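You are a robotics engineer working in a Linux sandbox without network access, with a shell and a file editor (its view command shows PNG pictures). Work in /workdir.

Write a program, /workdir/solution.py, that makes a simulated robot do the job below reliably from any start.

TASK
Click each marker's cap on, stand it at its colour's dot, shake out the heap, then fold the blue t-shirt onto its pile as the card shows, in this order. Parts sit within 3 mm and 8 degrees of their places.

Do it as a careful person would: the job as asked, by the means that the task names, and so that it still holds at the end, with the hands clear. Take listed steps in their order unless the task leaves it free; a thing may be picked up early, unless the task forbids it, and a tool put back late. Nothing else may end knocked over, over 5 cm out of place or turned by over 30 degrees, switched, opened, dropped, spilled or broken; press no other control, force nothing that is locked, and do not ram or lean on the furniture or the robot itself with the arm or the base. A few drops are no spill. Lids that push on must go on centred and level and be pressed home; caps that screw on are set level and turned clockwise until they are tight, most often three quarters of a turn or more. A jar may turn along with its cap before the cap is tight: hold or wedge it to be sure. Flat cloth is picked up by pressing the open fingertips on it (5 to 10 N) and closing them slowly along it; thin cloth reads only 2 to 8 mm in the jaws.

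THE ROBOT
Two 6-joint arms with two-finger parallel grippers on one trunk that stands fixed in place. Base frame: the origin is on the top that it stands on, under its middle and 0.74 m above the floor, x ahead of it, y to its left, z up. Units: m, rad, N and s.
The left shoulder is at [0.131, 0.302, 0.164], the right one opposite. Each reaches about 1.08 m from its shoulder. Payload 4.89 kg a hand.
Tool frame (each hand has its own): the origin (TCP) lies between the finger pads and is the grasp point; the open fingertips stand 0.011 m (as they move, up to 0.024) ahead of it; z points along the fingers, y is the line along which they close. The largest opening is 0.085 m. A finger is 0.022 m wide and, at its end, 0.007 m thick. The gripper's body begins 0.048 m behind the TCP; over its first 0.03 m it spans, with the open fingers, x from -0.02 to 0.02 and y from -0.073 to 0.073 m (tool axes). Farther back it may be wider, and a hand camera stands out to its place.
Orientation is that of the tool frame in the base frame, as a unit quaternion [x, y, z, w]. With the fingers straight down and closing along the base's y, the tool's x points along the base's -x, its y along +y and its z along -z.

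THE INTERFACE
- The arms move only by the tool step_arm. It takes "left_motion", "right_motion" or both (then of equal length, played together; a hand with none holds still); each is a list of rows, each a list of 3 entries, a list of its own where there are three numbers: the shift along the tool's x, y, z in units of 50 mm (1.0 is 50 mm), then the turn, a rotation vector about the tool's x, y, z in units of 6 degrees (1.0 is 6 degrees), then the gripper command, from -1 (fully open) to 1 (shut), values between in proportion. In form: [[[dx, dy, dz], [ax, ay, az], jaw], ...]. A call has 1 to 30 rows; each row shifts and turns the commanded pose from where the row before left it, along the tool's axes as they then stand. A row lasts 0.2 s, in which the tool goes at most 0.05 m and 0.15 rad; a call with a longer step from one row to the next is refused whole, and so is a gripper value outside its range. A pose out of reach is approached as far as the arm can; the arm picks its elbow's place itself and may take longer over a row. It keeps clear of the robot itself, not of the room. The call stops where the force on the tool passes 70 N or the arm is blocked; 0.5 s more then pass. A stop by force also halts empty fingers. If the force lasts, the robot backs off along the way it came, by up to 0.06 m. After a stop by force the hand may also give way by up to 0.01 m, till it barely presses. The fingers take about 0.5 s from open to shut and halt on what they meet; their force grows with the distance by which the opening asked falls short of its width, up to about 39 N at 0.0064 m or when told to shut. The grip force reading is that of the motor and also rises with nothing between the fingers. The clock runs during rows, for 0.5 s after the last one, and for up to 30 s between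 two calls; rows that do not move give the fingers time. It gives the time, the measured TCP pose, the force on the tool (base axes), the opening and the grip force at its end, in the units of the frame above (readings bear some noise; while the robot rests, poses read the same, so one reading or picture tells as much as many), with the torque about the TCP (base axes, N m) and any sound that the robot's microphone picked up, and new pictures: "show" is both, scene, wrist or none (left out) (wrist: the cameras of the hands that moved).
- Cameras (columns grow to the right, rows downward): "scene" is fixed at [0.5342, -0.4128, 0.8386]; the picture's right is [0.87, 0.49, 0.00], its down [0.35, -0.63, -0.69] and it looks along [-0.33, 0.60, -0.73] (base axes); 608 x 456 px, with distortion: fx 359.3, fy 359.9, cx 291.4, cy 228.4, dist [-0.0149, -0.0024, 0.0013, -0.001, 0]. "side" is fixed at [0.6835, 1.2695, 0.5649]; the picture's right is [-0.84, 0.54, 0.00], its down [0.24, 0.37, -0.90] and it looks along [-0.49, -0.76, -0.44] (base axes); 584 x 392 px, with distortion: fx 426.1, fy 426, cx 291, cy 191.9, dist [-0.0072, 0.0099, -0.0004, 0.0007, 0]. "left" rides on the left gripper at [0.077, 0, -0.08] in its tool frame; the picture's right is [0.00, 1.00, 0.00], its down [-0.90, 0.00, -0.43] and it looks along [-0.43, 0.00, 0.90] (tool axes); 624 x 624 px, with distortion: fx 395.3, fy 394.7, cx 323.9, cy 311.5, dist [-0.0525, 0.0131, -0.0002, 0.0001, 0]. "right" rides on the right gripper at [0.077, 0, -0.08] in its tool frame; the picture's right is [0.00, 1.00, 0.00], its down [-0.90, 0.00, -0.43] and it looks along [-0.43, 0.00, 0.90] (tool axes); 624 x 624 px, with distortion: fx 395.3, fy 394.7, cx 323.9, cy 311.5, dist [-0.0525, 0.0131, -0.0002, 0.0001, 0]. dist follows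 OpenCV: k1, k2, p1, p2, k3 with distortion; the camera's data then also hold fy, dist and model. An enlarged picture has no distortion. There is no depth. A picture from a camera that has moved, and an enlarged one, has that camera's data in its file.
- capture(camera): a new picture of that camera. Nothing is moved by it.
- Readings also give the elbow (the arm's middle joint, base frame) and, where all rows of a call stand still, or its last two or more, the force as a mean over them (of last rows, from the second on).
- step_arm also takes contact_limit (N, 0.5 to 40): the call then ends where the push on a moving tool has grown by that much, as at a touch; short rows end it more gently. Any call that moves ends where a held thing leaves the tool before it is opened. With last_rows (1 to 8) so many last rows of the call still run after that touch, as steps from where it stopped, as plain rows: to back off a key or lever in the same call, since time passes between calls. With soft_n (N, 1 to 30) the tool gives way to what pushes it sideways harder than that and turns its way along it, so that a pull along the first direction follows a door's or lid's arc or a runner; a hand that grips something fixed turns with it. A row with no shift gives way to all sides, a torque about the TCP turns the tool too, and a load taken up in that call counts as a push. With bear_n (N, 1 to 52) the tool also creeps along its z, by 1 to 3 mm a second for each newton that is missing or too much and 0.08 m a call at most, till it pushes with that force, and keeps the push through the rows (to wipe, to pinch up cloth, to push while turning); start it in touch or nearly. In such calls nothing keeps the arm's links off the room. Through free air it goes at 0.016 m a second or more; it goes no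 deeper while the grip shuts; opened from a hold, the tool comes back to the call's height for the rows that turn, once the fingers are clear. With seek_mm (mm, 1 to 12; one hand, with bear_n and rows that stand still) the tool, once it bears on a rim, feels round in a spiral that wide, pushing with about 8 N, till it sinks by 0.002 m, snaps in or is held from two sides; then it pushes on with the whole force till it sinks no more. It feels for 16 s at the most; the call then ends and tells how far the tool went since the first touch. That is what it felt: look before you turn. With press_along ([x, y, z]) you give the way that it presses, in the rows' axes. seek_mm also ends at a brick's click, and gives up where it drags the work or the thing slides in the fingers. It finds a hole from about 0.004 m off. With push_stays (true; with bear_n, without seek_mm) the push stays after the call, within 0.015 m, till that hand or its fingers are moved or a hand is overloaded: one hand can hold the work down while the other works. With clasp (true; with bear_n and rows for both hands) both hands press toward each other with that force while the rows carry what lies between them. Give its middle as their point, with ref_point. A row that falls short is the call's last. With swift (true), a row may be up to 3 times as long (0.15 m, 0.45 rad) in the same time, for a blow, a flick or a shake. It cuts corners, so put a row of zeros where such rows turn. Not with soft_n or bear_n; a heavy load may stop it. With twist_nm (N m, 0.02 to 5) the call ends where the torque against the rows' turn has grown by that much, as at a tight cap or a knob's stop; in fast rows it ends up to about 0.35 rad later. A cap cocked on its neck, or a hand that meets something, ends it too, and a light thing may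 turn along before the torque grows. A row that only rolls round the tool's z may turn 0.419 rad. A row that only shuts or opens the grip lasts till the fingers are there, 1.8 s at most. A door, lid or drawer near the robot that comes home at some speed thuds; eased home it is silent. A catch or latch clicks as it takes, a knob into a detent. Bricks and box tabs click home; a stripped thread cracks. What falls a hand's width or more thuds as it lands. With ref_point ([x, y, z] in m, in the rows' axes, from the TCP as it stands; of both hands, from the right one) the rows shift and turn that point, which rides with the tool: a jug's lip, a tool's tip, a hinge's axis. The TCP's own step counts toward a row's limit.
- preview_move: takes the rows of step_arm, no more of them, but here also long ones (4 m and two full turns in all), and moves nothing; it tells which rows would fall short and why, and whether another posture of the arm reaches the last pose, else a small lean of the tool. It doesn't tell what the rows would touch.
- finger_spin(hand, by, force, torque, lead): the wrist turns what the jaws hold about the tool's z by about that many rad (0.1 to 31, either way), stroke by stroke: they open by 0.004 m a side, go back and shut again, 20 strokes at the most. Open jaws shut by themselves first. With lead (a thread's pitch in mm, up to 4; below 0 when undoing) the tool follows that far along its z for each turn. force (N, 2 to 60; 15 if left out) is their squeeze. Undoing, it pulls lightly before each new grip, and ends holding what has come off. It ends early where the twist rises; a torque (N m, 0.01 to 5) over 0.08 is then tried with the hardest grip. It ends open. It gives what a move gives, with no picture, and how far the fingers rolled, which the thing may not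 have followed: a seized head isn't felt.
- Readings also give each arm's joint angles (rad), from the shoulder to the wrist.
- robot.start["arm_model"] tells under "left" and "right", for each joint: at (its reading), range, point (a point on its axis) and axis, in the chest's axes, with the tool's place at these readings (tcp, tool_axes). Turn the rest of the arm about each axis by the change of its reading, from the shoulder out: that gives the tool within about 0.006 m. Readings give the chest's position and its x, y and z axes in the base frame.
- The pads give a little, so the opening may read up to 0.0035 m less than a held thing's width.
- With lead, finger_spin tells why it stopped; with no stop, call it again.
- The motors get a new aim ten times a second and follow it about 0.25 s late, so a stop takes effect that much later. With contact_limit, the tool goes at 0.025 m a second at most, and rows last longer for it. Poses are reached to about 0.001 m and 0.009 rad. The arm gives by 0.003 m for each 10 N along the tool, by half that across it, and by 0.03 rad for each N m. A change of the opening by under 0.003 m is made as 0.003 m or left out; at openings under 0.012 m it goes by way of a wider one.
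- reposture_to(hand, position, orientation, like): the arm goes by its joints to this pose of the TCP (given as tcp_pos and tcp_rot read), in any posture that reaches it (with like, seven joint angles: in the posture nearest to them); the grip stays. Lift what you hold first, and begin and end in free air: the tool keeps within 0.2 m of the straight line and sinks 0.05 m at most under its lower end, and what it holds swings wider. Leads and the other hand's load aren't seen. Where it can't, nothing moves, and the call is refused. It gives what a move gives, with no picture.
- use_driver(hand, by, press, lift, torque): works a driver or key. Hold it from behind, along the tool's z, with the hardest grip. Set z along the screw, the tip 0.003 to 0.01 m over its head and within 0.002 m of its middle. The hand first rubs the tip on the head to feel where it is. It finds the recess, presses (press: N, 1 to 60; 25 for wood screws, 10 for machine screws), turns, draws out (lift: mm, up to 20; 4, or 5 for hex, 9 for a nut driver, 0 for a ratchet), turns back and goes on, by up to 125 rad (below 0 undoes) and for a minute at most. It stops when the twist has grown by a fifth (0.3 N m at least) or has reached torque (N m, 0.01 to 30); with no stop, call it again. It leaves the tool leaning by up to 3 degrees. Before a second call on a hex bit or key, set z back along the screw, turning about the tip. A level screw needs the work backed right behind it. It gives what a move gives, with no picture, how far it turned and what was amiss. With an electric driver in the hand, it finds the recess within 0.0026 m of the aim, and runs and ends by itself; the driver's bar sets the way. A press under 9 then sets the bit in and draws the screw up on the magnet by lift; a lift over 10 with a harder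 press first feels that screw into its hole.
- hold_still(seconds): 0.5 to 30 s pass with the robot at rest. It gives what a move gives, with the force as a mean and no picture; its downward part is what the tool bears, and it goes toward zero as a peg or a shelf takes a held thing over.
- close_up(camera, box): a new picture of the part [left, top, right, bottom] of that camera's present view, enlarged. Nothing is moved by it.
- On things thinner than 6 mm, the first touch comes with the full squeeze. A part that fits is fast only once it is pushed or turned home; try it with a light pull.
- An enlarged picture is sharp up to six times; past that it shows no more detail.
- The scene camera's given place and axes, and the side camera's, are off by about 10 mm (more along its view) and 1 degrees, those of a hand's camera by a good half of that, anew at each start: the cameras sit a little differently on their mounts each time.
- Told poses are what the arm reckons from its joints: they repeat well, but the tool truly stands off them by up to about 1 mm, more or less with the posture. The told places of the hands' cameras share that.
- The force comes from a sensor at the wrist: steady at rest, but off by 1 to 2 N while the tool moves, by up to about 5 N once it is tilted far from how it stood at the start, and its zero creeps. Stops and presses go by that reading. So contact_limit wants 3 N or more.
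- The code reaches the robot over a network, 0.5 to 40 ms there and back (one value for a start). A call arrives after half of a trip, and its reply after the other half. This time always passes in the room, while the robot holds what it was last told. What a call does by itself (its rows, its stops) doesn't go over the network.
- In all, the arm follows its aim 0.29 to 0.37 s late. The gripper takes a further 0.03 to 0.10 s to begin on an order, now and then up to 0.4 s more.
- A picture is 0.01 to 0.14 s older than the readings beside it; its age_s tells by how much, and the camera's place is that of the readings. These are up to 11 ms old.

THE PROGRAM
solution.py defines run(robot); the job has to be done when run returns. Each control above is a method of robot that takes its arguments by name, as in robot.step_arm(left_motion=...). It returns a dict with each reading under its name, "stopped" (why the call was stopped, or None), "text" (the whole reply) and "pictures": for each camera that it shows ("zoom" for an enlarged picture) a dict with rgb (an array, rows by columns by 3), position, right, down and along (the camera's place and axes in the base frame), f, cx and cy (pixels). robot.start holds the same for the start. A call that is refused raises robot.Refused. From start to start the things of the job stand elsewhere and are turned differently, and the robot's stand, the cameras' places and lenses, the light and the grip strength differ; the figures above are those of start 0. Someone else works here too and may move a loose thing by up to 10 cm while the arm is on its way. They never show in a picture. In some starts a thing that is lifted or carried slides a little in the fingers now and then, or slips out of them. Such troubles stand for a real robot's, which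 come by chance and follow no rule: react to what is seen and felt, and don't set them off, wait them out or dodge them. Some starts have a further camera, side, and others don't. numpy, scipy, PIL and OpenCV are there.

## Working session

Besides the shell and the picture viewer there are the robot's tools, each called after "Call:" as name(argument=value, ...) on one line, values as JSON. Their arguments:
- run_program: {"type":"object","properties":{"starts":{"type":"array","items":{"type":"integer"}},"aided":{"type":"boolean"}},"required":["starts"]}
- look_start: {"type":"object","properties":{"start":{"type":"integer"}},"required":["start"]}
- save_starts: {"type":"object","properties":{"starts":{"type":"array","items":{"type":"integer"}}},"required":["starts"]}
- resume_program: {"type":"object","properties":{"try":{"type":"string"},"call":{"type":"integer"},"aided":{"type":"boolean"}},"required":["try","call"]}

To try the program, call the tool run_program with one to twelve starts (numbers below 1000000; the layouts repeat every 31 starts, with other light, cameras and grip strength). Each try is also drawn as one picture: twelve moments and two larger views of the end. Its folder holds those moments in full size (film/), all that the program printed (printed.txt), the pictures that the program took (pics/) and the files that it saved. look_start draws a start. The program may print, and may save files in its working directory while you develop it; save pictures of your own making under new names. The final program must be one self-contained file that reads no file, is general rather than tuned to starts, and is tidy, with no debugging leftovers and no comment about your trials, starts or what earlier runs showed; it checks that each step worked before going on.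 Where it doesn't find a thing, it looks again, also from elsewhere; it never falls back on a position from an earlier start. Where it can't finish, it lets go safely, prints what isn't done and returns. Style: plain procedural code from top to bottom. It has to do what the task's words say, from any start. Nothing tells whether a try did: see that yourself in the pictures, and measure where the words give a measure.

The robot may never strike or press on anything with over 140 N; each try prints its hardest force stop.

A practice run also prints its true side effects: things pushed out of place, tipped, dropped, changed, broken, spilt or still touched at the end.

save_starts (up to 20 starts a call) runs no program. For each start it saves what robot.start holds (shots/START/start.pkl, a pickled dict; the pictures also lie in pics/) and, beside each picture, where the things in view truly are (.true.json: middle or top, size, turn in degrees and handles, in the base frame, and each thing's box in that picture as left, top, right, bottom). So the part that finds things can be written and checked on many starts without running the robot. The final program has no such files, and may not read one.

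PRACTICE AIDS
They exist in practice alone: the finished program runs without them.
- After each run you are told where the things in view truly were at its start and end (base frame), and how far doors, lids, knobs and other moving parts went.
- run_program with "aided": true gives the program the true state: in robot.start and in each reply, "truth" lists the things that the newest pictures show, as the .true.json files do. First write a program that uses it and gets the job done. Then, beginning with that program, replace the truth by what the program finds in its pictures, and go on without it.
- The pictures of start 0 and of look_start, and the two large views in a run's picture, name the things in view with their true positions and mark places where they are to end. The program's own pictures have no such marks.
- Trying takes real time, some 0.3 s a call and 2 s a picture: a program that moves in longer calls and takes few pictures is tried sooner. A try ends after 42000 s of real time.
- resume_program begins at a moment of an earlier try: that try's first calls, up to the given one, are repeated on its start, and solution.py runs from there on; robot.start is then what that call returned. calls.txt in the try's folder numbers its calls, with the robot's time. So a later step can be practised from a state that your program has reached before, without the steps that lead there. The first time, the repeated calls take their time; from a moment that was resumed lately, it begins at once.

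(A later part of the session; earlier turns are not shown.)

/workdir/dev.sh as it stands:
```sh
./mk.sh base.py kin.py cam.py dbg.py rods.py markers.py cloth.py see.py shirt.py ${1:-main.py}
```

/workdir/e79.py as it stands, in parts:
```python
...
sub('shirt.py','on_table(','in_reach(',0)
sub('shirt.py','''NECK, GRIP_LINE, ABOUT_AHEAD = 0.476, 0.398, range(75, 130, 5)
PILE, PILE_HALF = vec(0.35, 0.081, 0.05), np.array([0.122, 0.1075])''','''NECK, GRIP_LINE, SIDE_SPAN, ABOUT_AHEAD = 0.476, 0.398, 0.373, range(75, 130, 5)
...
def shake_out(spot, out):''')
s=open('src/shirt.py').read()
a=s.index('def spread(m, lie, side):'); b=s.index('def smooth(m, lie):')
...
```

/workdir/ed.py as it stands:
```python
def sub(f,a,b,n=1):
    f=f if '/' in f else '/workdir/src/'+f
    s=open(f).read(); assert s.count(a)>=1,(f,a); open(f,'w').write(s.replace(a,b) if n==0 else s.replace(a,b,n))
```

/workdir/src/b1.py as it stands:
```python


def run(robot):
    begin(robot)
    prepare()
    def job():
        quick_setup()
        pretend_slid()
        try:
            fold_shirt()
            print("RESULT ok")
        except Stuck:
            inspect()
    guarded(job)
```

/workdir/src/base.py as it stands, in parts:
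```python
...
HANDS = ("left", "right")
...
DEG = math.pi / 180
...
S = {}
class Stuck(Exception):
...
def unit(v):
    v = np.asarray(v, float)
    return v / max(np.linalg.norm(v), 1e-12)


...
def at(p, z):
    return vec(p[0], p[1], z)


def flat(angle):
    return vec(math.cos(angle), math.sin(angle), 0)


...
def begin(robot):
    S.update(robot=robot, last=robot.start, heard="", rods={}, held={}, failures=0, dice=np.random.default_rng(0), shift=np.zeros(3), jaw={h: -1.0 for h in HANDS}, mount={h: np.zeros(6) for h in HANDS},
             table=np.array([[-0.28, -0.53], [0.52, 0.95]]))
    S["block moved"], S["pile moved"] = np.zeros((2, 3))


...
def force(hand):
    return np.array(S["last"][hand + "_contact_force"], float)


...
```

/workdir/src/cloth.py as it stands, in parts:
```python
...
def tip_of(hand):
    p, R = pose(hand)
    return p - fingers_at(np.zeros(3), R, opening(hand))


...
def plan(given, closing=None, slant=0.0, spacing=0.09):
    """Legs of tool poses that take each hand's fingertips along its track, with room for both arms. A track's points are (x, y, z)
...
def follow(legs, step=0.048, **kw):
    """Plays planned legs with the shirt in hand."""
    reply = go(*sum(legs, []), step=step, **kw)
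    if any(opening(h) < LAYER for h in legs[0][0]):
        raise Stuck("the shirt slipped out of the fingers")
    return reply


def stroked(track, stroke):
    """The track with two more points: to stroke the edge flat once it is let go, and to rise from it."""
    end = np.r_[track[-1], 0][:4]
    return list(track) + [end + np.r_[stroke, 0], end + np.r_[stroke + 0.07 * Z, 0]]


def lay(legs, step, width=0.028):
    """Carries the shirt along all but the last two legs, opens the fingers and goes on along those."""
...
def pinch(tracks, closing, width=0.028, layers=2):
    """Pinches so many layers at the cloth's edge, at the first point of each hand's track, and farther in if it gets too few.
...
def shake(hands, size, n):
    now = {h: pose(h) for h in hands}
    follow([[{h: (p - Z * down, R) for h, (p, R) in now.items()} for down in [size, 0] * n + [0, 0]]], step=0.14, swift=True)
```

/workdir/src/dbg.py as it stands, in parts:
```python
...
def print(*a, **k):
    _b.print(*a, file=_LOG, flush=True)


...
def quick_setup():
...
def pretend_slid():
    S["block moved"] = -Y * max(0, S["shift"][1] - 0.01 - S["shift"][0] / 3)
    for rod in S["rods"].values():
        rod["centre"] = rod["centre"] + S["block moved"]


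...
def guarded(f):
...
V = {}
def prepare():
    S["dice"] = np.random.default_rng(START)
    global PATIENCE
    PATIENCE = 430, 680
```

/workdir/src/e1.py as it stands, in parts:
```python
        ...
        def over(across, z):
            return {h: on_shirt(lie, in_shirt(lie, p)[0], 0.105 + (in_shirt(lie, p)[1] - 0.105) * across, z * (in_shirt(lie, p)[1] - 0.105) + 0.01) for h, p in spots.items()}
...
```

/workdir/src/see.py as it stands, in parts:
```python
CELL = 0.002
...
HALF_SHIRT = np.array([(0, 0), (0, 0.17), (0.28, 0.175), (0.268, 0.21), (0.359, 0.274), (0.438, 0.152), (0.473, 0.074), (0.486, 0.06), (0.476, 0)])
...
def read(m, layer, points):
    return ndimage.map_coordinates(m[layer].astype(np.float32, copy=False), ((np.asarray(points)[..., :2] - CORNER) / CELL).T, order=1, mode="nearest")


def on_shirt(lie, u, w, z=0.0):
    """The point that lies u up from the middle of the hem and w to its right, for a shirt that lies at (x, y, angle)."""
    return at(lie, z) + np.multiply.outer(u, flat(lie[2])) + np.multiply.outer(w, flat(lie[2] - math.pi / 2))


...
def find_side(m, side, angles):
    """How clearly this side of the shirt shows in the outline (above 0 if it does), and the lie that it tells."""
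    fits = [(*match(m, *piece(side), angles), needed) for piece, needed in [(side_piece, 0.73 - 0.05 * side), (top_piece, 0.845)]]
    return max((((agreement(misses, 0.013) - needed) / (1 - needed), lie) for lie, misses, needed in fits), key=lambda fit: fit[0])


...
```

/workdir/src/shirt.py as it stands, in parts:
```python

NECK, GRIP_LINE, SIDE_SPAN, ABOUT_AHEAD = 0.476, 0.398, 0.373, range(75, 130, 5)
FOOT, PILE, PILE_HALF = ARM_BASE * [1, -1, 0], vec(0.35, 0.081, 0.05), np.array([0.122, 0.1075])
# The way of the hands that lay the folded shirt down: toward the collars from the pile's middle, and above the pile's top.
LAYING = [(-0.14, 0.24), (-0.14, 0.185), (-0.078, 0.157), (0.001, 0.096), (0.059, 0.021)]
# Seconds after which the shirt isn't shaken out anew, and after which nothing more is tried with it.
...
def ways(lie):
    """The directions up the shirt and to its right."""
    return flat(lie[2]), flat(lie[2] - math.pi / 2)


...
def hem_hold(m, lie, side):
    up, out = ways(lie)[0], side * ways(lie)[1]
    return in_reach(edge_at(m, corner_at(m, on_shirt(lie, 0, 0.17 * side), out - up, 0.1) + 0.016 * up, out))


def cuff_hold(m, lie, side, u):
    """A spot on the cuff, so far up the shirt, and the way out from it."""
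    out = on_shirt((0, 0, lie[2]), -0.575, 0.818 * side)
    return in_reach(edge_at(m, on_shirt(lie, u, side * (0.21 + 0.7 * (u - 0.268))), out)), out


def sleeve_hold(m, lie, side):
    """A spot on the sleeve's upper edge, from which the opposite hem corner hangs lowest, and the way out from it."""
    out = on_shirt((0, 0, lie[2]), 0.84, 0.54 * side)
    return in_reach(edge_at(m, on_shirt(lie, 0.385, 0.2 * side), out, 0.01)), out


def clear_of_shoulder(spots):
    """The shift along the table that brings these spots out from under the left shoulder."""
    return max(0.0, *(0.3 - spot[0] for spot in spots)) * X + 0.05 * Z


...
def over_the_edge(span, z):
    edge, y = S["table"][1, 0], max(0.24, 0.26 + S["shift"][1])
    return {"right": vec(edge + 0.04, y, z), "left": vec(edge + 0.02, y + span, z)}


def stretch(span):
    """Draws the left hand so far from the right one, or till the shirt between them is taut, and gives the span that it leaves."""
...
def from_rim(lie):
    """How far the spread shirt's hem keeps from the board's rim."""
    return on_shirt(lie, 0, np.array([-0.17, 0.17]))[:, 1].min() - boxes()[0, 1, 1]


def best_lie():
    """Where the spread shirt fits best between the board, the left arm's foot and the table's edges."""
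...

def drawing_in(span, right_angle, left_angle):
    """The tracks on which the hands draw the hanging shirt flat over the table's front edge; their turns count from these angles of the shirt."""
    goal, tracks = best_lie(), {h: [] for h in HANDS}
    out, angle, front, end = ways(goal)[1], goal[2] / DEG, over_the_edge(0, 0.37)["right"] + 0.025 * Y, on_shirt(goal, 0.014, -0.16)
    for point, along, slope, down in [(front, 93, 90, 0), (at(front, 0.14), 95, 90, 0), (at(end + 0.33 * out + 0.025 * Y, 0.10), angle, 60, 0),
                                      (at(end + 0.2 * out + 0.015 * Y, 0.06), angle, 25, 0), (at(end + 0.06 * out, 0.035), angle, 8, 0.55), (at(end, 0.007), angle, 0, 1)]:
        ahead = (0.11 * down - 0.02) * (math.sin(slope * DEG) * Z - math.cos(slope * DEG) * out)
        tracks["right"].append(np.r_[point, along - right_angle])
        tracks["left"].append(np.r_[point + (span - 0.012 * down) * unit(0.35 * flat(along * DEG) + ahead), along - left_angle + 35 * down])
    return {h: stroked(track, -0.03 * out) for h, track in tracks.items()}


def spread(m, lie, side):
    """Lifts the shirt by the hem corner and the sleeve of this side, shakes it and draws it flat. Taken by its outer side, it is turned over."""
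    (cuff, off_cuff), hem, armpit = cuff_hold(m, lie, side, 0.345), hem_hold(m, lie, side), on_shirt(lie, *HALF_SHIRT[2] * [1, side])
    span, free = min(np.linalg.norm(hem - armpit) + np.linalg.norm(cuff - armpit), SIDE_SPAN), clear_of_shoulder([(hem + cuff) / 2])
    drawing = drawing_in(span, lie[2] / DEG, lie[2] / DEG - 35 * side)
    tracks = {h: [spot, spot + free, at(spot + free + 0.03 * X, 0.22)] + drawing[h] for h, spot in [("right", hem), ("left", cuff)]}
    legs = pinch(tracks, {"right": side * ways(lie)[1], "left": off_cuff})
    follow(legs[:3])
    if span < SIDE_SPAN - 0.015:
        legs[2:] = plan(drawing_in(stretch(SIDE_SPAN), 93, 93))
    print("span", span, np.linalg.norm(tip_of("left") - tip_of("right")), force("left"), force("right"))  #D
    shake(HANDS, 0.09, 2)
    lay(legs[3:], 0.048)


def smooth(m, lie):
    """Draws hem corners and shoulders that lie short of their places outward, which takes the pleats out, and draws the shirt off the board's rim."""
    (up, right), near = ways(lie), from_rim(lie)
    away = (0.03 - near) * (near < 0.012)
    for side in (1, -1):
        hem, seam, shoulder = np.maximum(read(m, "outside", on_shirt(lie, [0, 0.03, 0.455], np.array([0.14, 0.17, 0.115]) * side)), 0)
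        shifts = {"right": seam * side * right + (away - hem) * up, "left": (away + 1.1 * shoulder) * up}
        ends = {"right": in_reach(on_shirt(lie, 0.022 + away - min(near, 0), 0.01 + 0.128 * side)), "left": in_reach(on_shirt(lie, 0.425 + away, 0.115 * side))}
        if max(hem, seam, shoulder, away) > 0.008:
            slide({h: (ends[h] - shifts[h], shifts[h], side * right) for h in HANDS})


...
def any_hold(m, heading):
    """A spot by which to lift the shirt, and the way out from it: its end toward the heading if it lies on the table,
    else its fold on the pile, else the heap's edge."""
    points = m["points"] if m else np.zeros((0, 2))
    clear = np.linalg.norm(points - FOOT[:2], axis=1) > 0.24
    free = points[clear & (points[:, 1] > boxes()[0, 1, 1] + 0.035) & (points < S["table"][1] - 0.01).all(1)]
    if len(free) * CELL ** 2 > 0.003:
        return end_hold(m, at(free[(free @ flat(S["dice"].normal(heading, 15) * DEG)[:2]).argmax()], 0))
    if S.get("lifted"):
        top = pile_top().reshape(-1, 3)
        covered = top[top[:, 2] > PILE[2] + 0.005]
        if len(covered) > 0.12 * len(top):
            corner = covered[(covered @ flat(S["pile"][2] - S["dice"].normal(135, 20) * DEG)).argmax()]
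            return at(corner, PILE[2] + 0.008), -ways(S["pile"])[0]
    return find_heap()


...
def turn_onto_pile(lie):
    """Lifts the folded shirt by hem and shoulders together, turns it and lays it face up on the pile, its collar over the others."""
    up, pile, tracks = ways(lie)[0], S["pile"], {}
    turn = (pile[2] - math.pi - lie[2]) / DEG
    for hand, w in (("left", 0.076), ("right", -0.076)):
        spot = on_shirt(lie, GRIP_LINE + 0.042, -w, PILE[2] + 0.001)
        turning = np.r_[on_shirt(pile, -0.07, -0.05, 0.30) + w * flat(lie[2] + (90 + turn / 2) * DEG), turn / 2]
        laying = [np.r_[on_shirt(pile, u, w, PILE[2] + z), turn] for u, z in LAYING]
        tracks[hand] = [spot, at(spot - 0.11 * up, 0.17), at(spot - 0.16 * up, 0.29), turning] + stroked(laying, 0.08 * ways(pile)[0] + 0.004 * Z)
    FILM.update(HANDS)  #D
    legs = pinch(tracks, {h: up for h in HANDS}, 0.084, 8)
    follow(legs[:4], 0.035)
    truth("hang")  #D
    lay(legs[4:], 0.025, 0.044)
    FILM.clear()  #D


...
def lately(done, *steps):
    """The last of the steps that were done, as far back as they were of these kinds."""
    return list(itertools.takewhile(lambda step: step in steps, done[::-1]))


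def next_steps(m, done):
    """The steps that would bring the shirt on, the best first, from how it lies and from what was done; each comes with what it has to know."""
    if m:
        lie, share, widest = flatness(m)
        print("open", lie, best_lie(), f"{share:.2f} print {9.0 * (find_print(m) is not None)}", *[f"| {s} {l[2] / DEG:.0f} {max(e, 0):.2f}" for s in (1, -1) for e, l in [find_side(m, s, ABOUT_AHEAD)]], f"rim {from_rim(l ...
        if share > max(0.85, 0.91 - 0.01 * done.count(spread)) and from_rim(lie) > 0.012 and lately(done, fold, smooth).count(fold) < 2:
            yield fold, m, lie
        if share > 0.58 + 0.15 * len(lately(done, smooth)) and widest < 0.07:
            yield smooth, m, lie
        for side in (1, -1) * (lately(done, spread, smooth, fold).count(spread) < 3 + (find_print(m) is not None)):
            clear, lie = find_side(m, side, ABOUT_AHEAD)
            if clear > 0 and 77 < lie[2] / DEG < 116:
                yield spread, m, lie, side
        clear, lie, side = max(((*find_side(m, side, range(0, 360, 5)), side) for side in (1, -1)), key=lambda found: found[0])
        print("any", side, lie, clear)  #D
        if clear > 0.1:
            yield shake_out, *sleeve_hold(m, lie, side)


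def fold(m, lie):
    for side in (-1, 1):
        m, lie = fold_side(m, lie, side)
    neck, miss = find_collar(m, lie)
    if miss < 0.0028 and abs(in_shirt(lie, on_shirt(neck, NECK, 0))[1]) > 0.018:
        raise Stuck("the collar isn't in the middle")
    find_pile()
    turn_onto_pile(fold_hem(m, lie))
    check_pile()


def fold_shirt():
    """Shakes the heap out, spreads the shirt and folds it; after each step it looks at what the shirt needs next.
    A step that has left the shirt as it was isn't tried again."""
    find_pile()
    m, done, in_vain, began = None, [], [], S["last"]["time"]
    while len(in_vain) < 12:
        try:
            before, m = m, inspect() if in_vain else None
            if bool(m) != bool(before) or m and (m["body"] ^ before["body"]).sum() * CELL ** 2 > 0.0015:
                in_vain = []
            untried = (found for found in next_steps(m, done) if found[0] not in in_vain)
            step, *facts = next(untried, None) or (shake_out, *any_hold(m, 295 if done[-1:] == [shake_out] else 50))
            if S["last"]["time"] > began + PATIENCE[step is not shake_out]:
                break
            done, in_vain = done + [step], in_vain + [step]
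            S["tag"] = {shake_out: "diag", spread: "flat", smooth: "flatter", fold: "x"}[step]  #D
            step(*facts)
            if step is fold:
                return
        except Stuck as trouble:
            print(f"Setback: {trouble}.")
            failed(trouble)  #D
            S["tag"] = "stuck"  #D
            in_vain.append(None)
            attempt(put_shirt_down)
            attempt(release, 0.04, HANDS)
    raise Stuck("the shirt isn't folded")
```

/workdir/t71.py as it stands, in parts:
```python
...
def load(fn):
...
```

View /workdir/tmp/a.png

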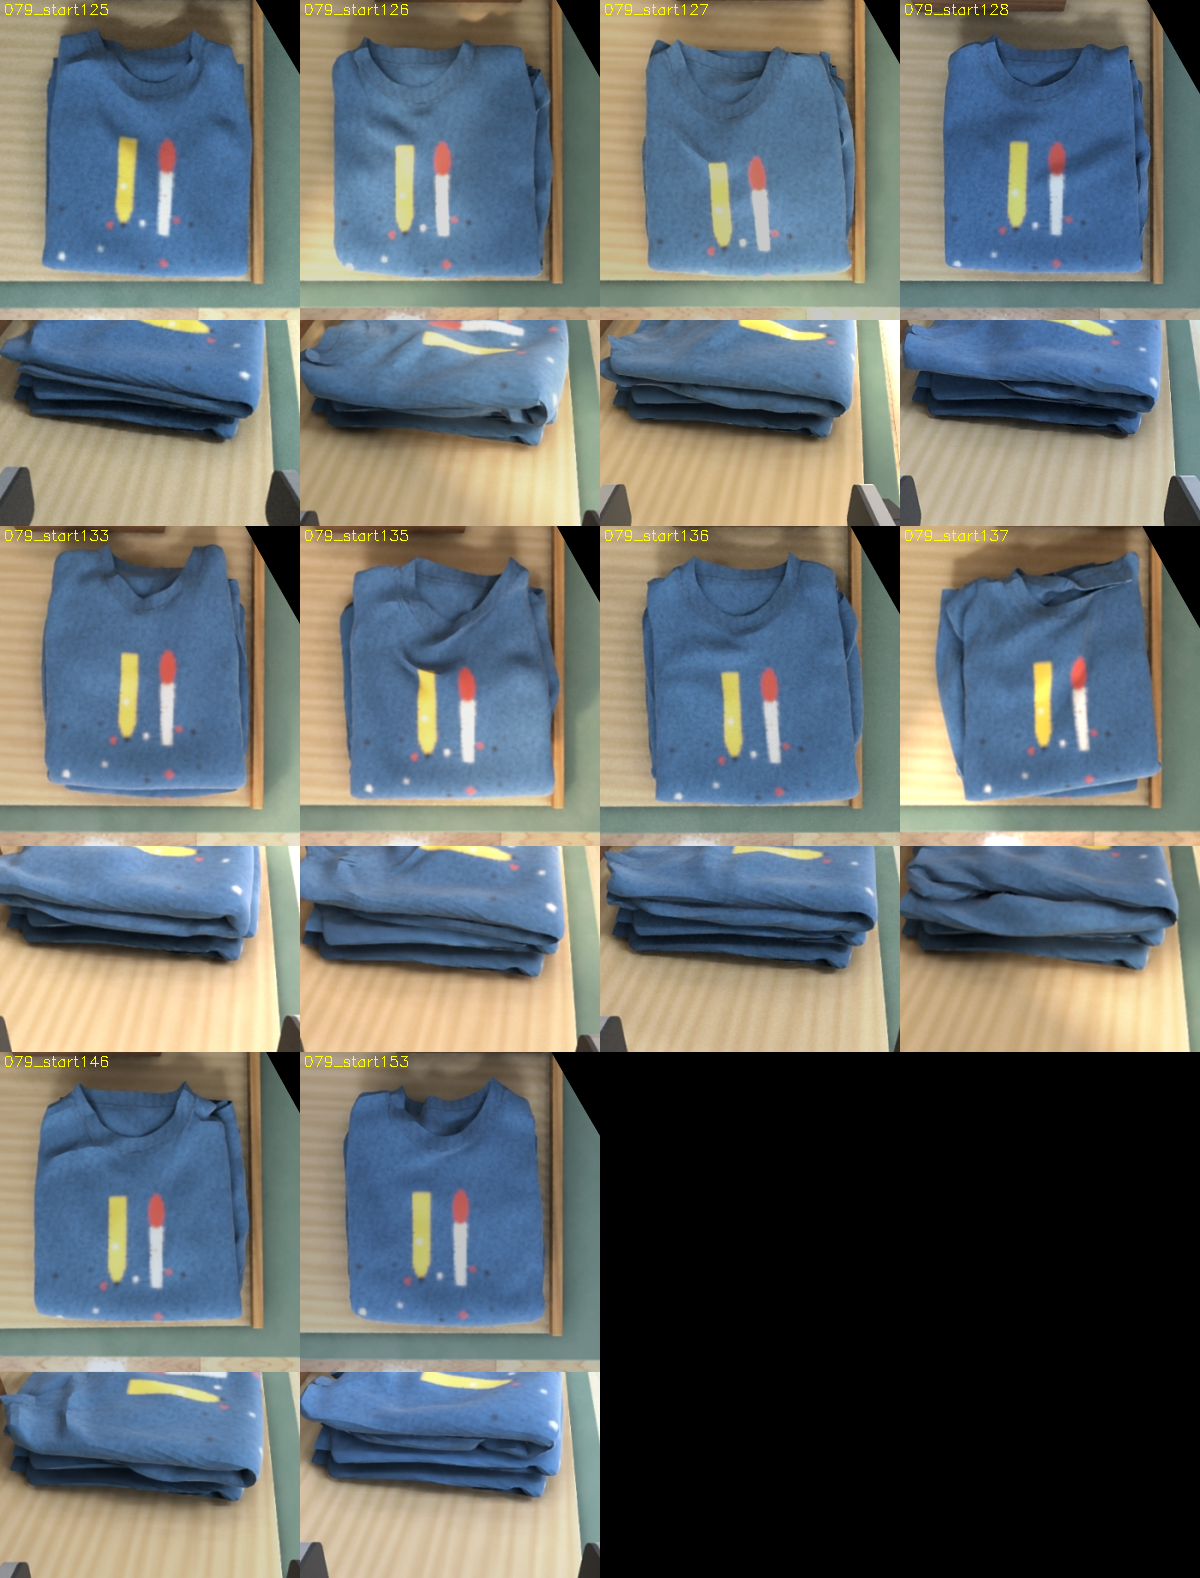

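```bash
cd /workdir && cp src/shirt.py src/shirt_v8.py && cat > /tmp/e.py <<'E'
from ed import sub
f='shirt.py'
sub(f,'''NECK, GRIP_LINE, SIDE_SPAN, ABOUT_AHEAD = 0.476, 0.398, 0.373, range(75, 130, 5)''','''NECK, GRIP_LINE, ABOUT_AHEAD = 0.476, 0.398, range(75, 130, 5)''')
sub(f,'''LAYING = [(-0.14, 0.24), (-0.14, 0.185), (-0.078, 0.157), (0.001, 0.096), (0.059, 0.021)]''','''LAYING = [(-0.145, 0.24), (-0.145, 0.185), (-0.083, 0.157), (-0.004, 0.096), (0.054, 0.021)]''')
sub(f,'''laying = [np.r_[on_shirt(pile, u, w, PILE[2] + z), turn] for u, z in LAYING]''','''laying = [np.r_[on_shirt(pile, u, w + 0.003, PILE[2] + z), turn] for u, z in LAYING]''')
s=open('src/shirt.py').read()
a,b=s.index('def drawing_in'),s.index('def smooth')
s=s[:a]+'''def drawing_in(span, right_angle, left_angle):
    """The tracks on which the hands draw the hanging shirt flat over the table's front edge; their turns count from these angles of the shirt."""
    goal, tracks = best_lie(), {h: [] for h in HANDS}
    out, angle, front, end = ways(goal)[1], goal[2] / DEG, over_the_edge(0, 0.37)["right"] + [0.05, 0.025, 0], on_shirt(goal, 0.014, -0.16)
    for point, along, slope, down in [(front, 93, 90, 0), (at(front, 0.14), 95, 90, 0), (at(end + 0.33 * out, 0.10), angle, 60, 0),
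                                      (at(end + 0.2 * out, 0.06), angle, 25, 0), (at(end + 0.06 * out, 0.035), angle, 8, 0.55), (at(end, 0.007), angle, 0, 1)]:
        point[1] = min(point[1], max(S["table"][1, 1] - NECK, end[1]))
        ahead = 0.09 * down * (math.sin(slope * DEG) * Z - math.cos(slope * DEG) * out)
        tracks["right"].append(np.r_[point, along - right_angle])
        tracks["left"].append(np.r_[point + (span - max(0.012, span - 0.366) * down) * unit(0.35 * flat(along * DEG) + ahead), along - left_angle + 35 * down])
    return {h: stroked(track, -0.03 * out) for h, track in tracks.items()}


def spread(m, lie, side):
    """Lifts the shirt by the hem corner and the sleeve of this side, shakes it and draws it flat. Taken by its outer side, it is turned over.
    The more it lay doubled, the wider it is stretched."""
    (cuff, off_cuff), hem, armpit = cuff_hold(m, lie, side, 0.345), hem_hold(m, lie, side), on_shirt(lie, *HALF_SHIRT[2] * [1, side])
    wide = np.interp(len(m["points"]) * CELL ** 2, [0.13, 0.16], [0.392, 0.373])
    span, free = min(np.linalg.norm(hem - armpit) + np.linalg.norm(cuff - armpit), 0.365), clear_of_shoulder([(hem + cuff) / 2])
    drawing = drawing_in(span, lie[2] / DEG, lie[2] / DEG - 35 * side)
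    tracks = {h: [spot, spot + free, at(spot + free + 0.03 * X, 0.22)] + drawing[h] for h, spot in [("right", hem), ("left", cuff)]}
    follow(pinch(tracks, {"right": side * ways(lie)[1], "left": off_cuff})[:3])
    legs = plan(drawing_in(stretch(wide), 93, 93))
    print("span", span, np.linalg.norm(tip_of("left") - tip_of("right")), force("left"), force("right"), len(m["points"]) * CELL ** 2)  #D
    shake(HANDS, 0.09, 2)
    lay(legs[1:], 0.048)


'''+s[b:]
open('src/shirt.py','w').write(s)
sub(f,'''            corner = covered[(covered @ flat(S["pile"][2] - S["dice"].normal(135, 20) * DEG)).argmax()]
            return at(corner, PILE[2] + 0.008), -ways(S["pile"])[0]''','''            armpit = on_shirt(S["pile"], S["dice"].normal(-0.01, 0.01), -0.07, PILE[2])
            return at(covered[np.linalg.norm(covered - armpit, axis=1).argmin()], PILE[2] + 0.008), ways(S["pile"])[0]''')
sub(f,'''else its fold on the pile, else the heap's edge."""''','''else its side on the pile, else the heap's edge."""''')
sub(f,'''        if share > max(0.85, 0.91 - 0.01 * done.count(spread)) and from_rim(lie) > 0.012 and lately(done, fold, smooth).count(fold) < 2:''','''        on_table = from_rim(lie) > 0.012 and on_shirt(lie, *HALF_SHIRT[5])[1] < S["table"][1, 1] + 0.03
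        if on_table and share > max(0.85, 0.91 - 0.01 * done.count(spread)) and lately(done, fold, smooth).count(fold) < 2:''')
sub(f,'''        clear, lie, side = max(((*find_side(m, side, range(0, 360, 5)), side) for side in (1, -1)), key=lambda found: found[0])
        print("any", side, lie, clear)  #D
        if clear > 0.1:
            yield shake_out, *sleeve_hold(m, lie, side)
''','''        for side in (-1, 1):
            clear, lie = find_side(m, side, range(0, 360, 5))
            print("any", side, lie, clear)  #D
            if clear > 0.1:
                yield shake_out, *sleeve_hold(m, lie, side)
''')
sub(f,'''            untried = (found for found in next_steps(m, done) if found[0] not in in_vain)''','''            untried = ((step, *facts) for step, *facts in next_steps(m, done) if (step, facts[2:]) not in in_vain)''')
sub(f,'''in_vain + [step]''','''in_vain + [(step, facts[2:])]''')
E
PYTHONPATH=. python /tmp/e.py && ./dev.sh b1.py && cat t76.py && cat dry2.py && cat > /tmp/a.py <<'E'
import glob,sys,numpy as np,pickle
from t71 import load
for fn in sorted(f for r in sys.argv[1:] for t in ('diag','flat','flatter','stuck','one') for f in glob.glob(f'runs/{r}*/v*_{t}.pkl')):
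    G,m=load(fn)
    if m is None: continue
    t=pickle.load(open(fn,'rb'))['truth']
    o=[]
    for side in (-1,1):
        c,lie=G['find_side'](m,side,range(0,360,5))
        cuff=G['on_shirt'](lie,0.33,0.255*side)
        e=min(np.linalg.norm((np.array(p)-cuff)[:2]) for p in t['own_corners'][2:])
        o.append(f"{side:+d} {c:5.2f} {lie[2]*57.3:4.0f} err {e*1e3:4.0f} {'BAD' if c>0.1 and e>0.06 else '   '}")
    print(fn[5:-4].ljust(26),f"{len(m['points'])*4e-6:.3f}",*o)
E
PYTHONPATH=. timeout 550 python /tmp/a.py 080 079 077 073 | awk '{print}' > /tmp/a.txt; wc -l /tmp/a.txt; grep BAD /tmp/a.txt; awk '{split($1,a,"_"); print a[length(a)], $2}' /tmp/a.txt | sort | awk '{s[$1]=s[$1]" "$2} END{for(k in s) print k, s[k]}'
```

```text
import sys,glob
from t71 import load
for pat in sys.argv[1:]:
  for fn in sorted(glob.glob(pat)):
    G,m=load(fn)
    G['print']=lambda *a: print('   ',*a) if a[0] in ('span',) else None
    class Done(Exception): pass
    def stop(*a): raise Done
    G['inspect']=G['hanging_length']=stop
    st,*facts=next(G['next_steps'](m,[]),(None,))
    print(fn,st and st.__name__,facts[1:])
    if not st: continue
    try: st(*facts)
    except Done: pass
    except G['Stuck'] as e: print('   STUCK',e)
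"""kinematic dry run of the cloth steps with drawn maps"""
import sys, os, numpy as np, traceback, cv2
from fake import Fake
np.set_printoptions(precision=3,suppress=True,linewidth=200)
for n in sys.argv[1:]:
    os.environ['START']=n
    G={}
    exec(open('solution.py').read(),G)
    f=Fake(int(n)%31,G); f.thick=0.007
    tags=[]
    G['keep']=lambda tag,views: tags.append(tag)
    G['film']=lambda *a: None
    G['say']=lambda t='': print('!!',tags[-1],t) if t[:5] in ('pinch','slide') else None
    G['print']=lambda *a: print('!!',*a) if a[0] in ('CRASH','STUCK','failed') else None
    G['find_print']=lambda m: np.zeros(2) if (tags[-1] in ('diag','pile','bare') or (os.environ.get('FLIP') and tags.count('flat')==1)) else None
    def relief(views,grid):
        h=np.full(grid.shape[:2],0.07); h[-30:]=0.06; h[20,20]=float(os.environ.get('BUMP',0.09)); return h
    G['relief']=relief
    def cloth_map(views,z,limit=0,G=G,tags=tags):
        S=G['S']; sh=S['shift']; tag=tags[-1]; H=G['HALF_SHIRT']; full=np.vstack([H,(H*[1,-1])[::-1]]); lie=G['best_lie'](); W=0.098
        if tag=='stuck': return None
        if tag=='heap': poly=np.array([(-.04,.87),(.14,.92),(.13,1.04),(-0.02,1.01)])+sh[:2]+[float(os.environ.get('HX',0)),0]
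        elif tag=='tail': poly=np.array([(.47,.05),(.4,.3),(.25,.3),(.38,.04)])+[sh[0],max(.31,.31+sh[1])]
        elif tag in('pile','bare'): poly=np.array([(-1,-1),(1,-1),(1,1),(-1,1)])*[.122,.1075]+[.35,.081]+sh[:2]
        else:
            if tag=='diag': lie=np.array([.174+sh[0]+.27*max(sh[1],0),max(.29,.27+sh[1])+.03,1.36+max(sh[1],0)]); full=np.vstack([H[1:],(H*[1,-1])[:4:-1]])
            if tag=='flat' and os.environ.get('RIM'): lie=lie-[0.02,G['from_rim'](lie)+0.02,0.14]
            if tag=='one': full=np.clip(full,[-1,-W],[1,1])
            if tag in('strip','dragged'): full=np.clip(full,[-1,-W],[1,W])
            if tag=='half': full=np.clip(full,[.235,-W],[1,W])
            if tag in('half','dragged'): lie=np.r_[G['on_shirt']((0.346+sh[0]+float(os.environ.get('NX',0)),0.312+sh[1],1.6),-0.476,0)[:2],1.6]
            poly=G['on_shirt'](lie,*full.T)[:,:2]
        body=np.zeros(G['CELLS'],np.uint8); cv2.fillPoly(body,[((poly-G['CORNER'])/0.002)[:,::-1].round().astype(np.int32)],1); body=body>0
        nd=G['ndimage']
        return dict(rgb=np.zeros((*body.shape,3),np.uint8),seen=np.ones_like(body),body=body,points=G['CORNER']+0.002*np.argwhere(body),outside=np.where(body,.5-nd.distance_transform_edt(body),nd.distance_transform_edt(~body)-.5)*.002)
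    G['cloth_map']=cloth_map
    def hl(G=G):
        G['approach']({"right": G['lookout']("right", G['at'](G['tip_of']('left'), 0.3), 0.5, (90, 75, 105), None, (80, 70, 60))}); return 0.45
    G['hanging_length']=hl
    print('!! start',n)
    G['run'](f)
    print('!! time',f.r['time'])
0 /tmp/a.txtTraceback (most recent call last):
  File "/tmp/a.py", line 4, in <module>
    G,m=load(fn)
        ~~~~^^^^
  File "/workdir/t71.py", line 7, in load
    exec(open('solution.py').read(),G)
    ~~~~^^^^^^^^^^^^^^^^^^^^^^^^^^^^^^
  File "<string>", line 4, in <module>
ModuleNotFoundError: No module named 'cv2'
```

```bash
cd /workdir && cp /tmp/a.py t81.py && (timeout 550 python t81.py 080 077 > /tmp/a1.txt & timeout 550 python t81.py 079 073 > /tmp/a2.txt; wait); cat /tmp/a1.txt /tmp/a2.txt > /tmp/a.txt; wc -l /tmp/a.txt; grep BAD /tmp/a.txt; awk '{n=split($1,a,"_"); print a[n], $2}' /tmp/a.txt | sort | awk '{s[$1]=s[$1]" "$2} END{for(k in s) print k, s[k]}'
```

```text
230 /tmp/a.txt
077_start63/v15_diag       0.107 -1  0.55   65 err  116 BAD +1  1.00   89 err   25    
077_start64/v14_diag       0.106 -1  0.21   71 err   84 BAD +1  1.00   95 err   29    
077_start67/v15_diag       0.109 -1  0.43   70 err  115 BAD +1  1.00   90 err   35    
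077_start67/v18_one        0.136 -1  0.21   65 err  164 BAD +1  1.00   97 err   39    
077_start69/v14_diag       0.107 -1  0.21   69 err   94 BAD +1  1.00   91 err   31    
077_start70/v14_diag       0.104 -1  0.66   69 err  109 BAD +1  1.00   89 err   32    
077_start71/v14_diag       0.102 -1  0.21   70 err   90 BAD +1  1.00   93 err   34    
077_start71/v15_stuck      0.119 -1  0.32   15 err  128 BAD +1  0.32   38 err  301 BAD
077_start78/v14_diag       0.110 -1  0.21   72 err  109 BAD +1  1.00   92 err   33    
077_start78/v16_stuck      0.127 -1  0.18  244 err  275 BAD +1  0.81  106 err   40    
077_start80/v14_diag       0.113 -1  0.55   71 err  104 BAD +1  1.00   92 err   31    
080_start102/v05_diag      0.100 -1  0.32   69 err  104 BAD +1  1.00   92 err   35    
080_start102/v11_flat      0.149 -1  0.32   81 err  116 BAD +1  0.70   95 err   45    
080_start132/v05_diag      0.107 -1  0.66   69 err  102 BAD +1  1.00   89 err   34    
080_start132/v10_diag      0.112 -1  0.21   81 err   76 BAD +1  0.59  106 err   35    
080_start133/v05_diag      0.098 -1  0.55   72 err   81 BAD +1  0.66  101 err   29    
080_start134/v05_diag      0.111 -1  0.55   72 err  102 BAD +1  1.00   90 err   38    
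080_start134/v10_diag      0.105 -1  0.21   73 err   69 BAD +1  0.43   99 err   41    
080_start135/v05_diag      0.102 -1  0.32   69 err   99 BAD +1  1.00   91 err   30    
080_start135/v10_diag      0.115 -1  0.66   85 err   80 BAD +1  1.00  105 err   35    
080_start146/v05_diag      0.107 -1  0.66   65 err   90 BAD +1  1.00   85 err   32    
080_start64/v06_diag       0.119 -1  0.66   75 err   68 BAD +1  1.00   95 err   37    
080_start64/v11_diag       0.116 -1  0.77   82 err   72 BAD +1  1.00  103 err   28    
080_start68/v11_flat       0.168 -1  0.21   85 err  110 BAD +1  1.00  100 err   36    
080_start85/v05_diag       0.115 -1  0.77   71 err  100 BAD +1  1.00   93 err   29    
080_start85/v10_diag       0.108 -1  0.43   75 err   81 BAD +1  0.32   99 err   37    
080_start86/v05_diag       0.120 -1  0.66   74 err  101 BAD +1  1.00   95 err   32    
073_start0/v14_diag        0.111 -1  0.32   66 err   86 BAD +1  1.00   88 err   36    
073_start10/v15_diag       0.103 -1  0.43   68 err   93 BAD +1  1.00   91 err   30    
073_start12/v16_one        0.135 -1  0.43   68 err  166 BAD +1  1.00  100 err   38    
073_start17/v18_diag       0.125 -1 -0.20  222 err    5     +1  0.13  222 err   67 BAD
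073_start27/v15_diag       0.099 -1  0.43   66 err   98 BAD +1  1.00   93 err   32    
073_start27/v19_one        0.129 -1  0.21   68 err  165 BAD +1  0.96  101 err   40    
073_start29/v14_diag       0.104 -1  0.32   71 err   98 BAD +1  1.00   96 err   31    
073_start29/v16_one        0.130 -1  0.32   62 err  164 BAD +1  1.00   95 err   42    
073_start3/v20_one         0.133 -1  0.32   64 err  153 BAD +1  1.00   99 err   37    
073_start30/v15_diag       0.106 -1  0.43   67 err  107 BAD +1  1.00   88 err   33    
079_start125/v15_diag      0.107 -1  0.55   65 err   91 BAD +1  1.00   87 err   34    
079_start126/v16_one       0.134 -1  0.43   71 err  154 BAD +1  1.00  102 err   41    
079_start127/v16_diag      0.111 -1  0.55   71 err  107 BAD +1  1.00   93 err   35    
079_start127/v18_one       0.132 -1  0.21   69 err  154 BAD +1  1.00  102 err   44    
079_start128/v17_diag      0.110 -1  0.66   79 err   86 BAD +1  0.44   98 err   27    
079_start128/v19_one       0.130 -1  0.21   64 err  157 BAD +1  0.89  100 err   32    
079_start132/v15_diag      0.108 -1  0.66   71 err  106 BAD +1  1.00   91 err   33    
079_start133/v15_diag      0.104 -1  0.32   73 err   92 BAD +1  1.00   94 err   31    
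079_start133/v20_one       0.133 -1  0.32   69 err  185 BAD +1  1.00  103 err   43    
079_start134/v24_diag      0.104 -1  0.43   74 err   73 BAD +1  0.55   98 err   38    
079_start134/v29_diag      0.097 -1  0.66   70 err   65 BAD +1  1.00   92 err   25    
079_start135/v14_diag      0.097 -1  0.32   67 err   92 BAD +1  1.00   91 err   34    
079_start136/v14_diag      0.112 -1  0.43   74 err  107 BAD +1  1.00   93 err   31    
079_start136/v16_one       0.132 -1  0.32   71 err  182 BAD +1  0.96  102 err   42    
079_start146/v16_diag      0.116 -1  0.66   70 err   84 BAD +1  1.00   92 err   34    
079_start146/v21_diag      0.101 -1  0.55   75 err   63 BAD +1  0.55   99 err   35    
079_start146/v29_one       0.131 -1  0.21   66 err  173 BAD +1  1.00  103 err   36    
079_start153/v18_diag      0.105 -1  0.55   67 err   96 BAD +1  1.00   91 err   30    
flat  0.110 0.127 0.143 0.145 0.146 0.146 0.147 0.147 0.149 0.149 0.149 0.149 0.150 0.154 0.155 0.155 0.156 0.156 0.156 0.157 0.157 0.158 0.158 0.159 0.159 0.160 0.161 0.161 0.162 0.162 0.162 0.163 0.164 0.164 0.165 0.165 0.165 0.166 0.167 0.167 0.167 0.167 0.168 0.168 0.168 0.168 0.168 0.168 0.169 0.169 0.169 0.170 0.170 0.170 0.170 0.170 0.170 0.170 0.171 0.171 0.172 0.172 0.173 0.173 0.173 0.173 0.174 0.174 0.174 0.174 0.174 0.175 0.175 0.175 0.175 0.176 0.176 0.177 0.177 0.177 0.178 0.178 0.178 0.179 0.180 0.180 0.180 0.181 0.182 0.182
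stuck  0.029 0.049 0.088 0.119 0.127 0.127 0.128 0.143 0.149 0.155 0.170 0.171 0.171 0.173 0.174
diag  0.088 0.094 0.094 0.095 0.097 0.097 0.098 0.099 0.099 0.099 0.099 0.100 0.100 0.101 0.101 0.101 0.101 0.101 0.102 0.102 0.102 0.102 0.103 0.104 0.104 0.104 0.104 0.104 0.104 0.105 0.105 0.105 0.106 0.106 0.106 0.107 0.107 0.107 0.107 0.107 0.107 0.108 0.108 0.108 0.109 0.109 0.109 0.110 0.110 0.110 0.111 0.111 0.111 0.111 0.112 0.112 0.113 0.114 0.115 0.115 0.116 0.116 0.117 0.119 0.120 0.125 0.126
flatter  0.148 0.161 0.164 0.164 0.164 0.164 0.165 0.165 0.168 0.168 0.168 0.169 0.169 0.169 0.169 0.170 0.170 0.171 0.171 0.171 0.172 0.172 0.172 0.173 0.173 0.174 0.174 0.174 0.175 0.175 0.175 0.175
one  0.111 0.122 0.124 0.124 0.126 0.127 0.128 0.128 0.128 0.129 0.129 0.130 0.130 0.130 0.131 0.131 0.132 0.132 0.132 0.133 0.133 0.134 0.134 0.134 0.135 0.136
```

```bash
cd /workdir && cat > e_.py <<'E'
from ed import sub
f='shirt.py'
sub(f,'''        for side in (-1, 1):
            clear, lie = find_side(m, side, range(0, 360, 5))
            print("any", side, lie, clear)  #D
            if clear > 0.1:
''','''        # Hung by its inner sleeve, the shirt comes to lie with the loose half of its hem underneath, out of the fingers' way.
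        for side, needed in [(-1, 0.45), (1, 0.3), (-1, 0.1), (1, 0.1)]:
            clear, lie = find_side(m, side, range(0, 360, 5))
            print("any", side, lie, clear)  #D
            if clear > needed:
''')
E
python e_.py && cat > src/b4.py <<'E'


_check_pile = check_pile


def check_pile():
    V["checks"] = V.get("checks", 0) + 1
    _check_pile()
    print("VERDICT ok", S["last"]["time"])
    if V["checks"] == 1 and S["last"]["time"] < 480:
        raise Stuck("forced")


def run(robot):
    global PATIENCE
    begin(robot)
    prepare()
    PATIENCE = 620, 680
    def job():
        quick_setup()
        pretend_slid()
        try:
            fold_shirt()
            print("RESULT ok")
        except Stuck:
            pass
    guarded(job)
E
./dev.sh b1.py && (timeout 500 python dry2.py 4 13 > /tmp/d1.txt 2>&1 & FLIP=1 timeout 500 python dry2.py 13 3 29 > /tmp/d2.txt 2>&1; wait); grep '!!' /tmp/d1.txt /tmp/d2.txt | cut -d: -f2- | cut -c1-110; cat dry3.py; grep -n "def slide_block" -A25 src/markers.py; grep -n "def place_markers" -A40 src/markers.py
```

```text
!! start 4
!! heap pinch l[286.  -0.] cost 1
!! tail pinch r[236. -30.] cost 15
!! diag pinch r[84. 30.] l[229.  15.] cost 115
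!! call 46 (8 rows) close {('right', 'gaps'): (0.004, 4)} {'left': [-0.03, 0.68, 0.1], 'right': [0.17, 0.35, 0
!! flat pinch r[106.  30.] l[ 1. 45.] cost 107
!! one pinch r[106.  30.] l[251.  15.] cost 18
!! bare pinch r[151.  30.] l[241.  15.] cost 22
!! pile pinch l[183.  -0.] r[  3. -14.] cost 7
!! time 303.9
!! start 13
!! heap pinch l[286.   0.] cost 1
!! tail pinch r[236. -15.] cost 1
!! diag pinch r[78.  0.] l[223.  -0.] cost 21
!! flat pinch r[280. -15.] l[315.  58.] cost 26
!! one pinch r[280. -15.] l[ 65. -15.] cost 3
!! bare pinch r[145.  30.] l[235.  15.] cost 9
!! pile pinch l[183.  -0.] r[  3. -14.] cost 5
!! time 314.2
!! start 13
!! heap pinch l[286.   0.] cost 1
!! tail pinch r[236. -15.] cost 1
!! diag pinch r[78.  0.] l[223.  -0.] cost 21
!! flat pinch r[100.  15.] l[245.  15.] cost 20
!! flat pinch r[280. -15.] l[315.  58.] cost 26
!! one pinch r[280. -15.] l[ 65. -15.] cost 3
!! bare pinch r[145.  30.] l[235.  15.] cost 9
!! pile pinch l[183.  -0.] r[  3. -14.] cost 5
!! time 349.6
!! start 3
!! heap pinch l[279.   0.] cost 1
!! tail pinch r[236. -15.] cost 4
!! diag pinch r[81. 15.] l[226.  15.] cost 27
!! flat pinch r[106.  30.] l[251.  15.] cost 29
!! flat pinch r[106.  15.] l[321.  45.] cost 26
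!! one pinch r[106.  30.] l[71. -0.] cost 5
!! bare pinch r[151.  15.] l[241.  15.] cost 5
!! pile pinch l[183.  -0.] r[  3. -14.] cost 4
!! time 316.0
!! start 29
!! heap pinch l[278.   0.] cost 1
!! tail pinch r[236. -15.] cost 1
!! diag pinch r[258.   0.] l[223.  -0.] cost 19
!! flat pinch r[282. -15.] l[247.  15.] cost 17
!! flat pinch r[102.  15.] l[317.  45.] cost 28
!! one pinch r[282. -15.] l[ 66. -15.] cost 6
!! bare pinch r[146.  30.] l[236.  15.] cost 10
!! pile pinch l[183.  -0.] r[  3. -14.] cost 5
!! time 351.0
import sys, os, numpy as np
from fake import Fake
np.set_printoptions(precision=3,suppress=True,linewidth=200)
for n in sys.argv[1:]:
  for case in ['edge right','edge left','low right','pile right','pile left','from pile','from strip']:
    os.environ['START']=n
    G={}; exec(open('solution.py').read(),G); globals().update({k:v for k,v in G.items() if k!='print'})
    f=Fake(int(n)%31,G); f.thick=0.003
    G['keep']=lambda *a: None; G['film']=lambda *a: None; G['say']=lambda t='': None
    G['print']=lambda *a: print('   ',*a) if a[0] in ('CRASH','STUCK') else None
    begin(f); quick_setup(); pretend_slid(); sh=S['shift']; S['pile']=np.r_[(PILE+sh)[:2],np.pi]
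    print(n,case)
    try:
        if case.startswith('from'):
            def stop(): raise KeyError
            G['hanging_length']=stop
            approach({'left':ASIDE,'right':(*rest(),OPEN)})
            if case=='from pile': shake_out(on_shirt(S['pile'],-0.1,0.08,0.058),X)
            else: shake_out(in_reach(on_shirt(best_lie(),0.45,0.09)),flat(50*DEG))
        where,hand=case.split()
        spots={'edge':over_the_edge(0.45,0.37),'low':over_the_edge(0.4,0.14),'pile':{'left':vec(0.27,-0.2,0.15)+sh,'right':vec(0.44,-0.2,0.15)+sh}}[where]
        hover=plan({h:[p,p+0.01*Z] for h,p in spots.items()},{h:(X if where!='pile' else Y) for h in HANDS})[0]
        approach({h:(p,R,0) for h,(p,R) in hover[0].items()})
        S['jaw'][OTHER[hand]]=0
        t=f.r['time']; put_shirt_down(); print('    end',tip_of(hand),f.r['time']-t)
    except KeyError: print('    ok')
    except Stuck as e: failed(e)
98:def slide_block(moved):
99-    """Slides the block by its near end till it stands so far from where it was at first."""
100-    for _ in range(3):
101-        if np.linalg.norm(moved - S["block moved"]) < 0.006:
102-            return
103-        along = along_block()
104-        R = tool(math.atan2(along[1], along[0]) / DEG + 180, -35)
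105-        p = dots_middle() - 0.072 * along + 0.0205 * np.cross(Z, along) - 0.024 * Z - 0.008 * R[:, 2]
106-        travel("right", p - 0.06 * R[:, 2], R, OPEN, high=0.10)
107-        if not go(right=(p, R), step=0.01, contact_limit=5)["stopped"]:
108-            grip("right", 0.064)
109-            go(right=(p + moved - S["block moved"], R), step=0.005, contact_limit=12)
110-            say("slid")  #D
111-            grip("right", OPEN)
112-        go(right=(pose("right")[0] - 0.07 * R[:, 2], R))
113-        S["dots"] = {c: spot + at(pose("right")[0] + 0.07 * R[:, 2] - p, 0) for c, spot in S["dots"].items()}
114-        carry_standing()
115-        find_block()
116-    raise Stuck("the marker block doesn't slide")
117-
118-
119-def standing_rod(colour):
120-    return {"colour": colour, "kind": "standing", "length": LENGTHS["capped"], "centre": at(hole_of(colour), 0.088), "axis": Z}
121-
122-
123-def carry_standing():
481:def place_markers():
482-    """Caps all markers, then stands them up. A colour with which that fails waits till the others have had their turn."""
483-    failures = dict.fromkeys(COLOURS, 0)
484-    for _ in range(60):
485-        if not loose_markers() or max(failures.values()) > 11 or S["held"]:
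486-            return
487-        if not all(map(known, COLOURS)):
488-            survey()
489-        failures = {c: count + 3 * (not known(c)) for c, count in failures.items()}
490-        bare = [c for c in loose_markers() if (c, "capped") not in S["rods"]]
491-        if bare:
492-            order = sorted(filter(known, bare), key=lambda c: (not cap_grasps(c), -S["rods"][c, "cap"]["centre"][0]))
493-        else:
494-            order = sorted(loose_markers(), key=lambda c: -S["dots"][c][1])
495-        if order:
496-            colour = min(order, key=lambda c: failures[c] // 3)
497-            S["failures"] = failures[colour]
498-            if not attempt(click_cap if bare else stand, colour):
499-                attempt(put_rods_down)
500-            failures[colour] = (failures[colour] + 1) * ((colour, "capped" if bare else "standing") not in S["rods"])
```

```bash
cd /workdir && sed -i "s/shake_out(on_shirt(S\['pile'\],-0.1,0.08,0.058),X)/shake_out(on_shirt(S['pile'],-0.01,-0.07,0.058),-X)/; s/for case in \[\(.*\)\]:/for case in [c for c in [\1] if os.environ.get('C','') in c]:/" dry3.py && sed -i "s/G\['say'\]=lambda t='': None/G['say']=lambda t='': print('    ',t)/" dry3.py && C="from pile" timeout 500 python dry3.py 0 4 13 3 2>&1 | cut -c1-200; ./dev.sh b4.py; python -c "
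for n in [155+k for k in (4,8,9,10,11,19,13,14,21,2,0,29)]: print(n, end=', ')"
```

```text
0 from pile
     pinch l[270.  30.] cost 18
    ok
4 from pile
     pinch l[270.  30.] cost 20
    ok
13 from pile
     pinch l[270.  30.] cost 18
    ok
3 from pile
     pinch l[270.  30.] cost 19
    ok
159, 163, 164, 165, 166, 174, 168, 169, 176, 157, 155, 184, 
```

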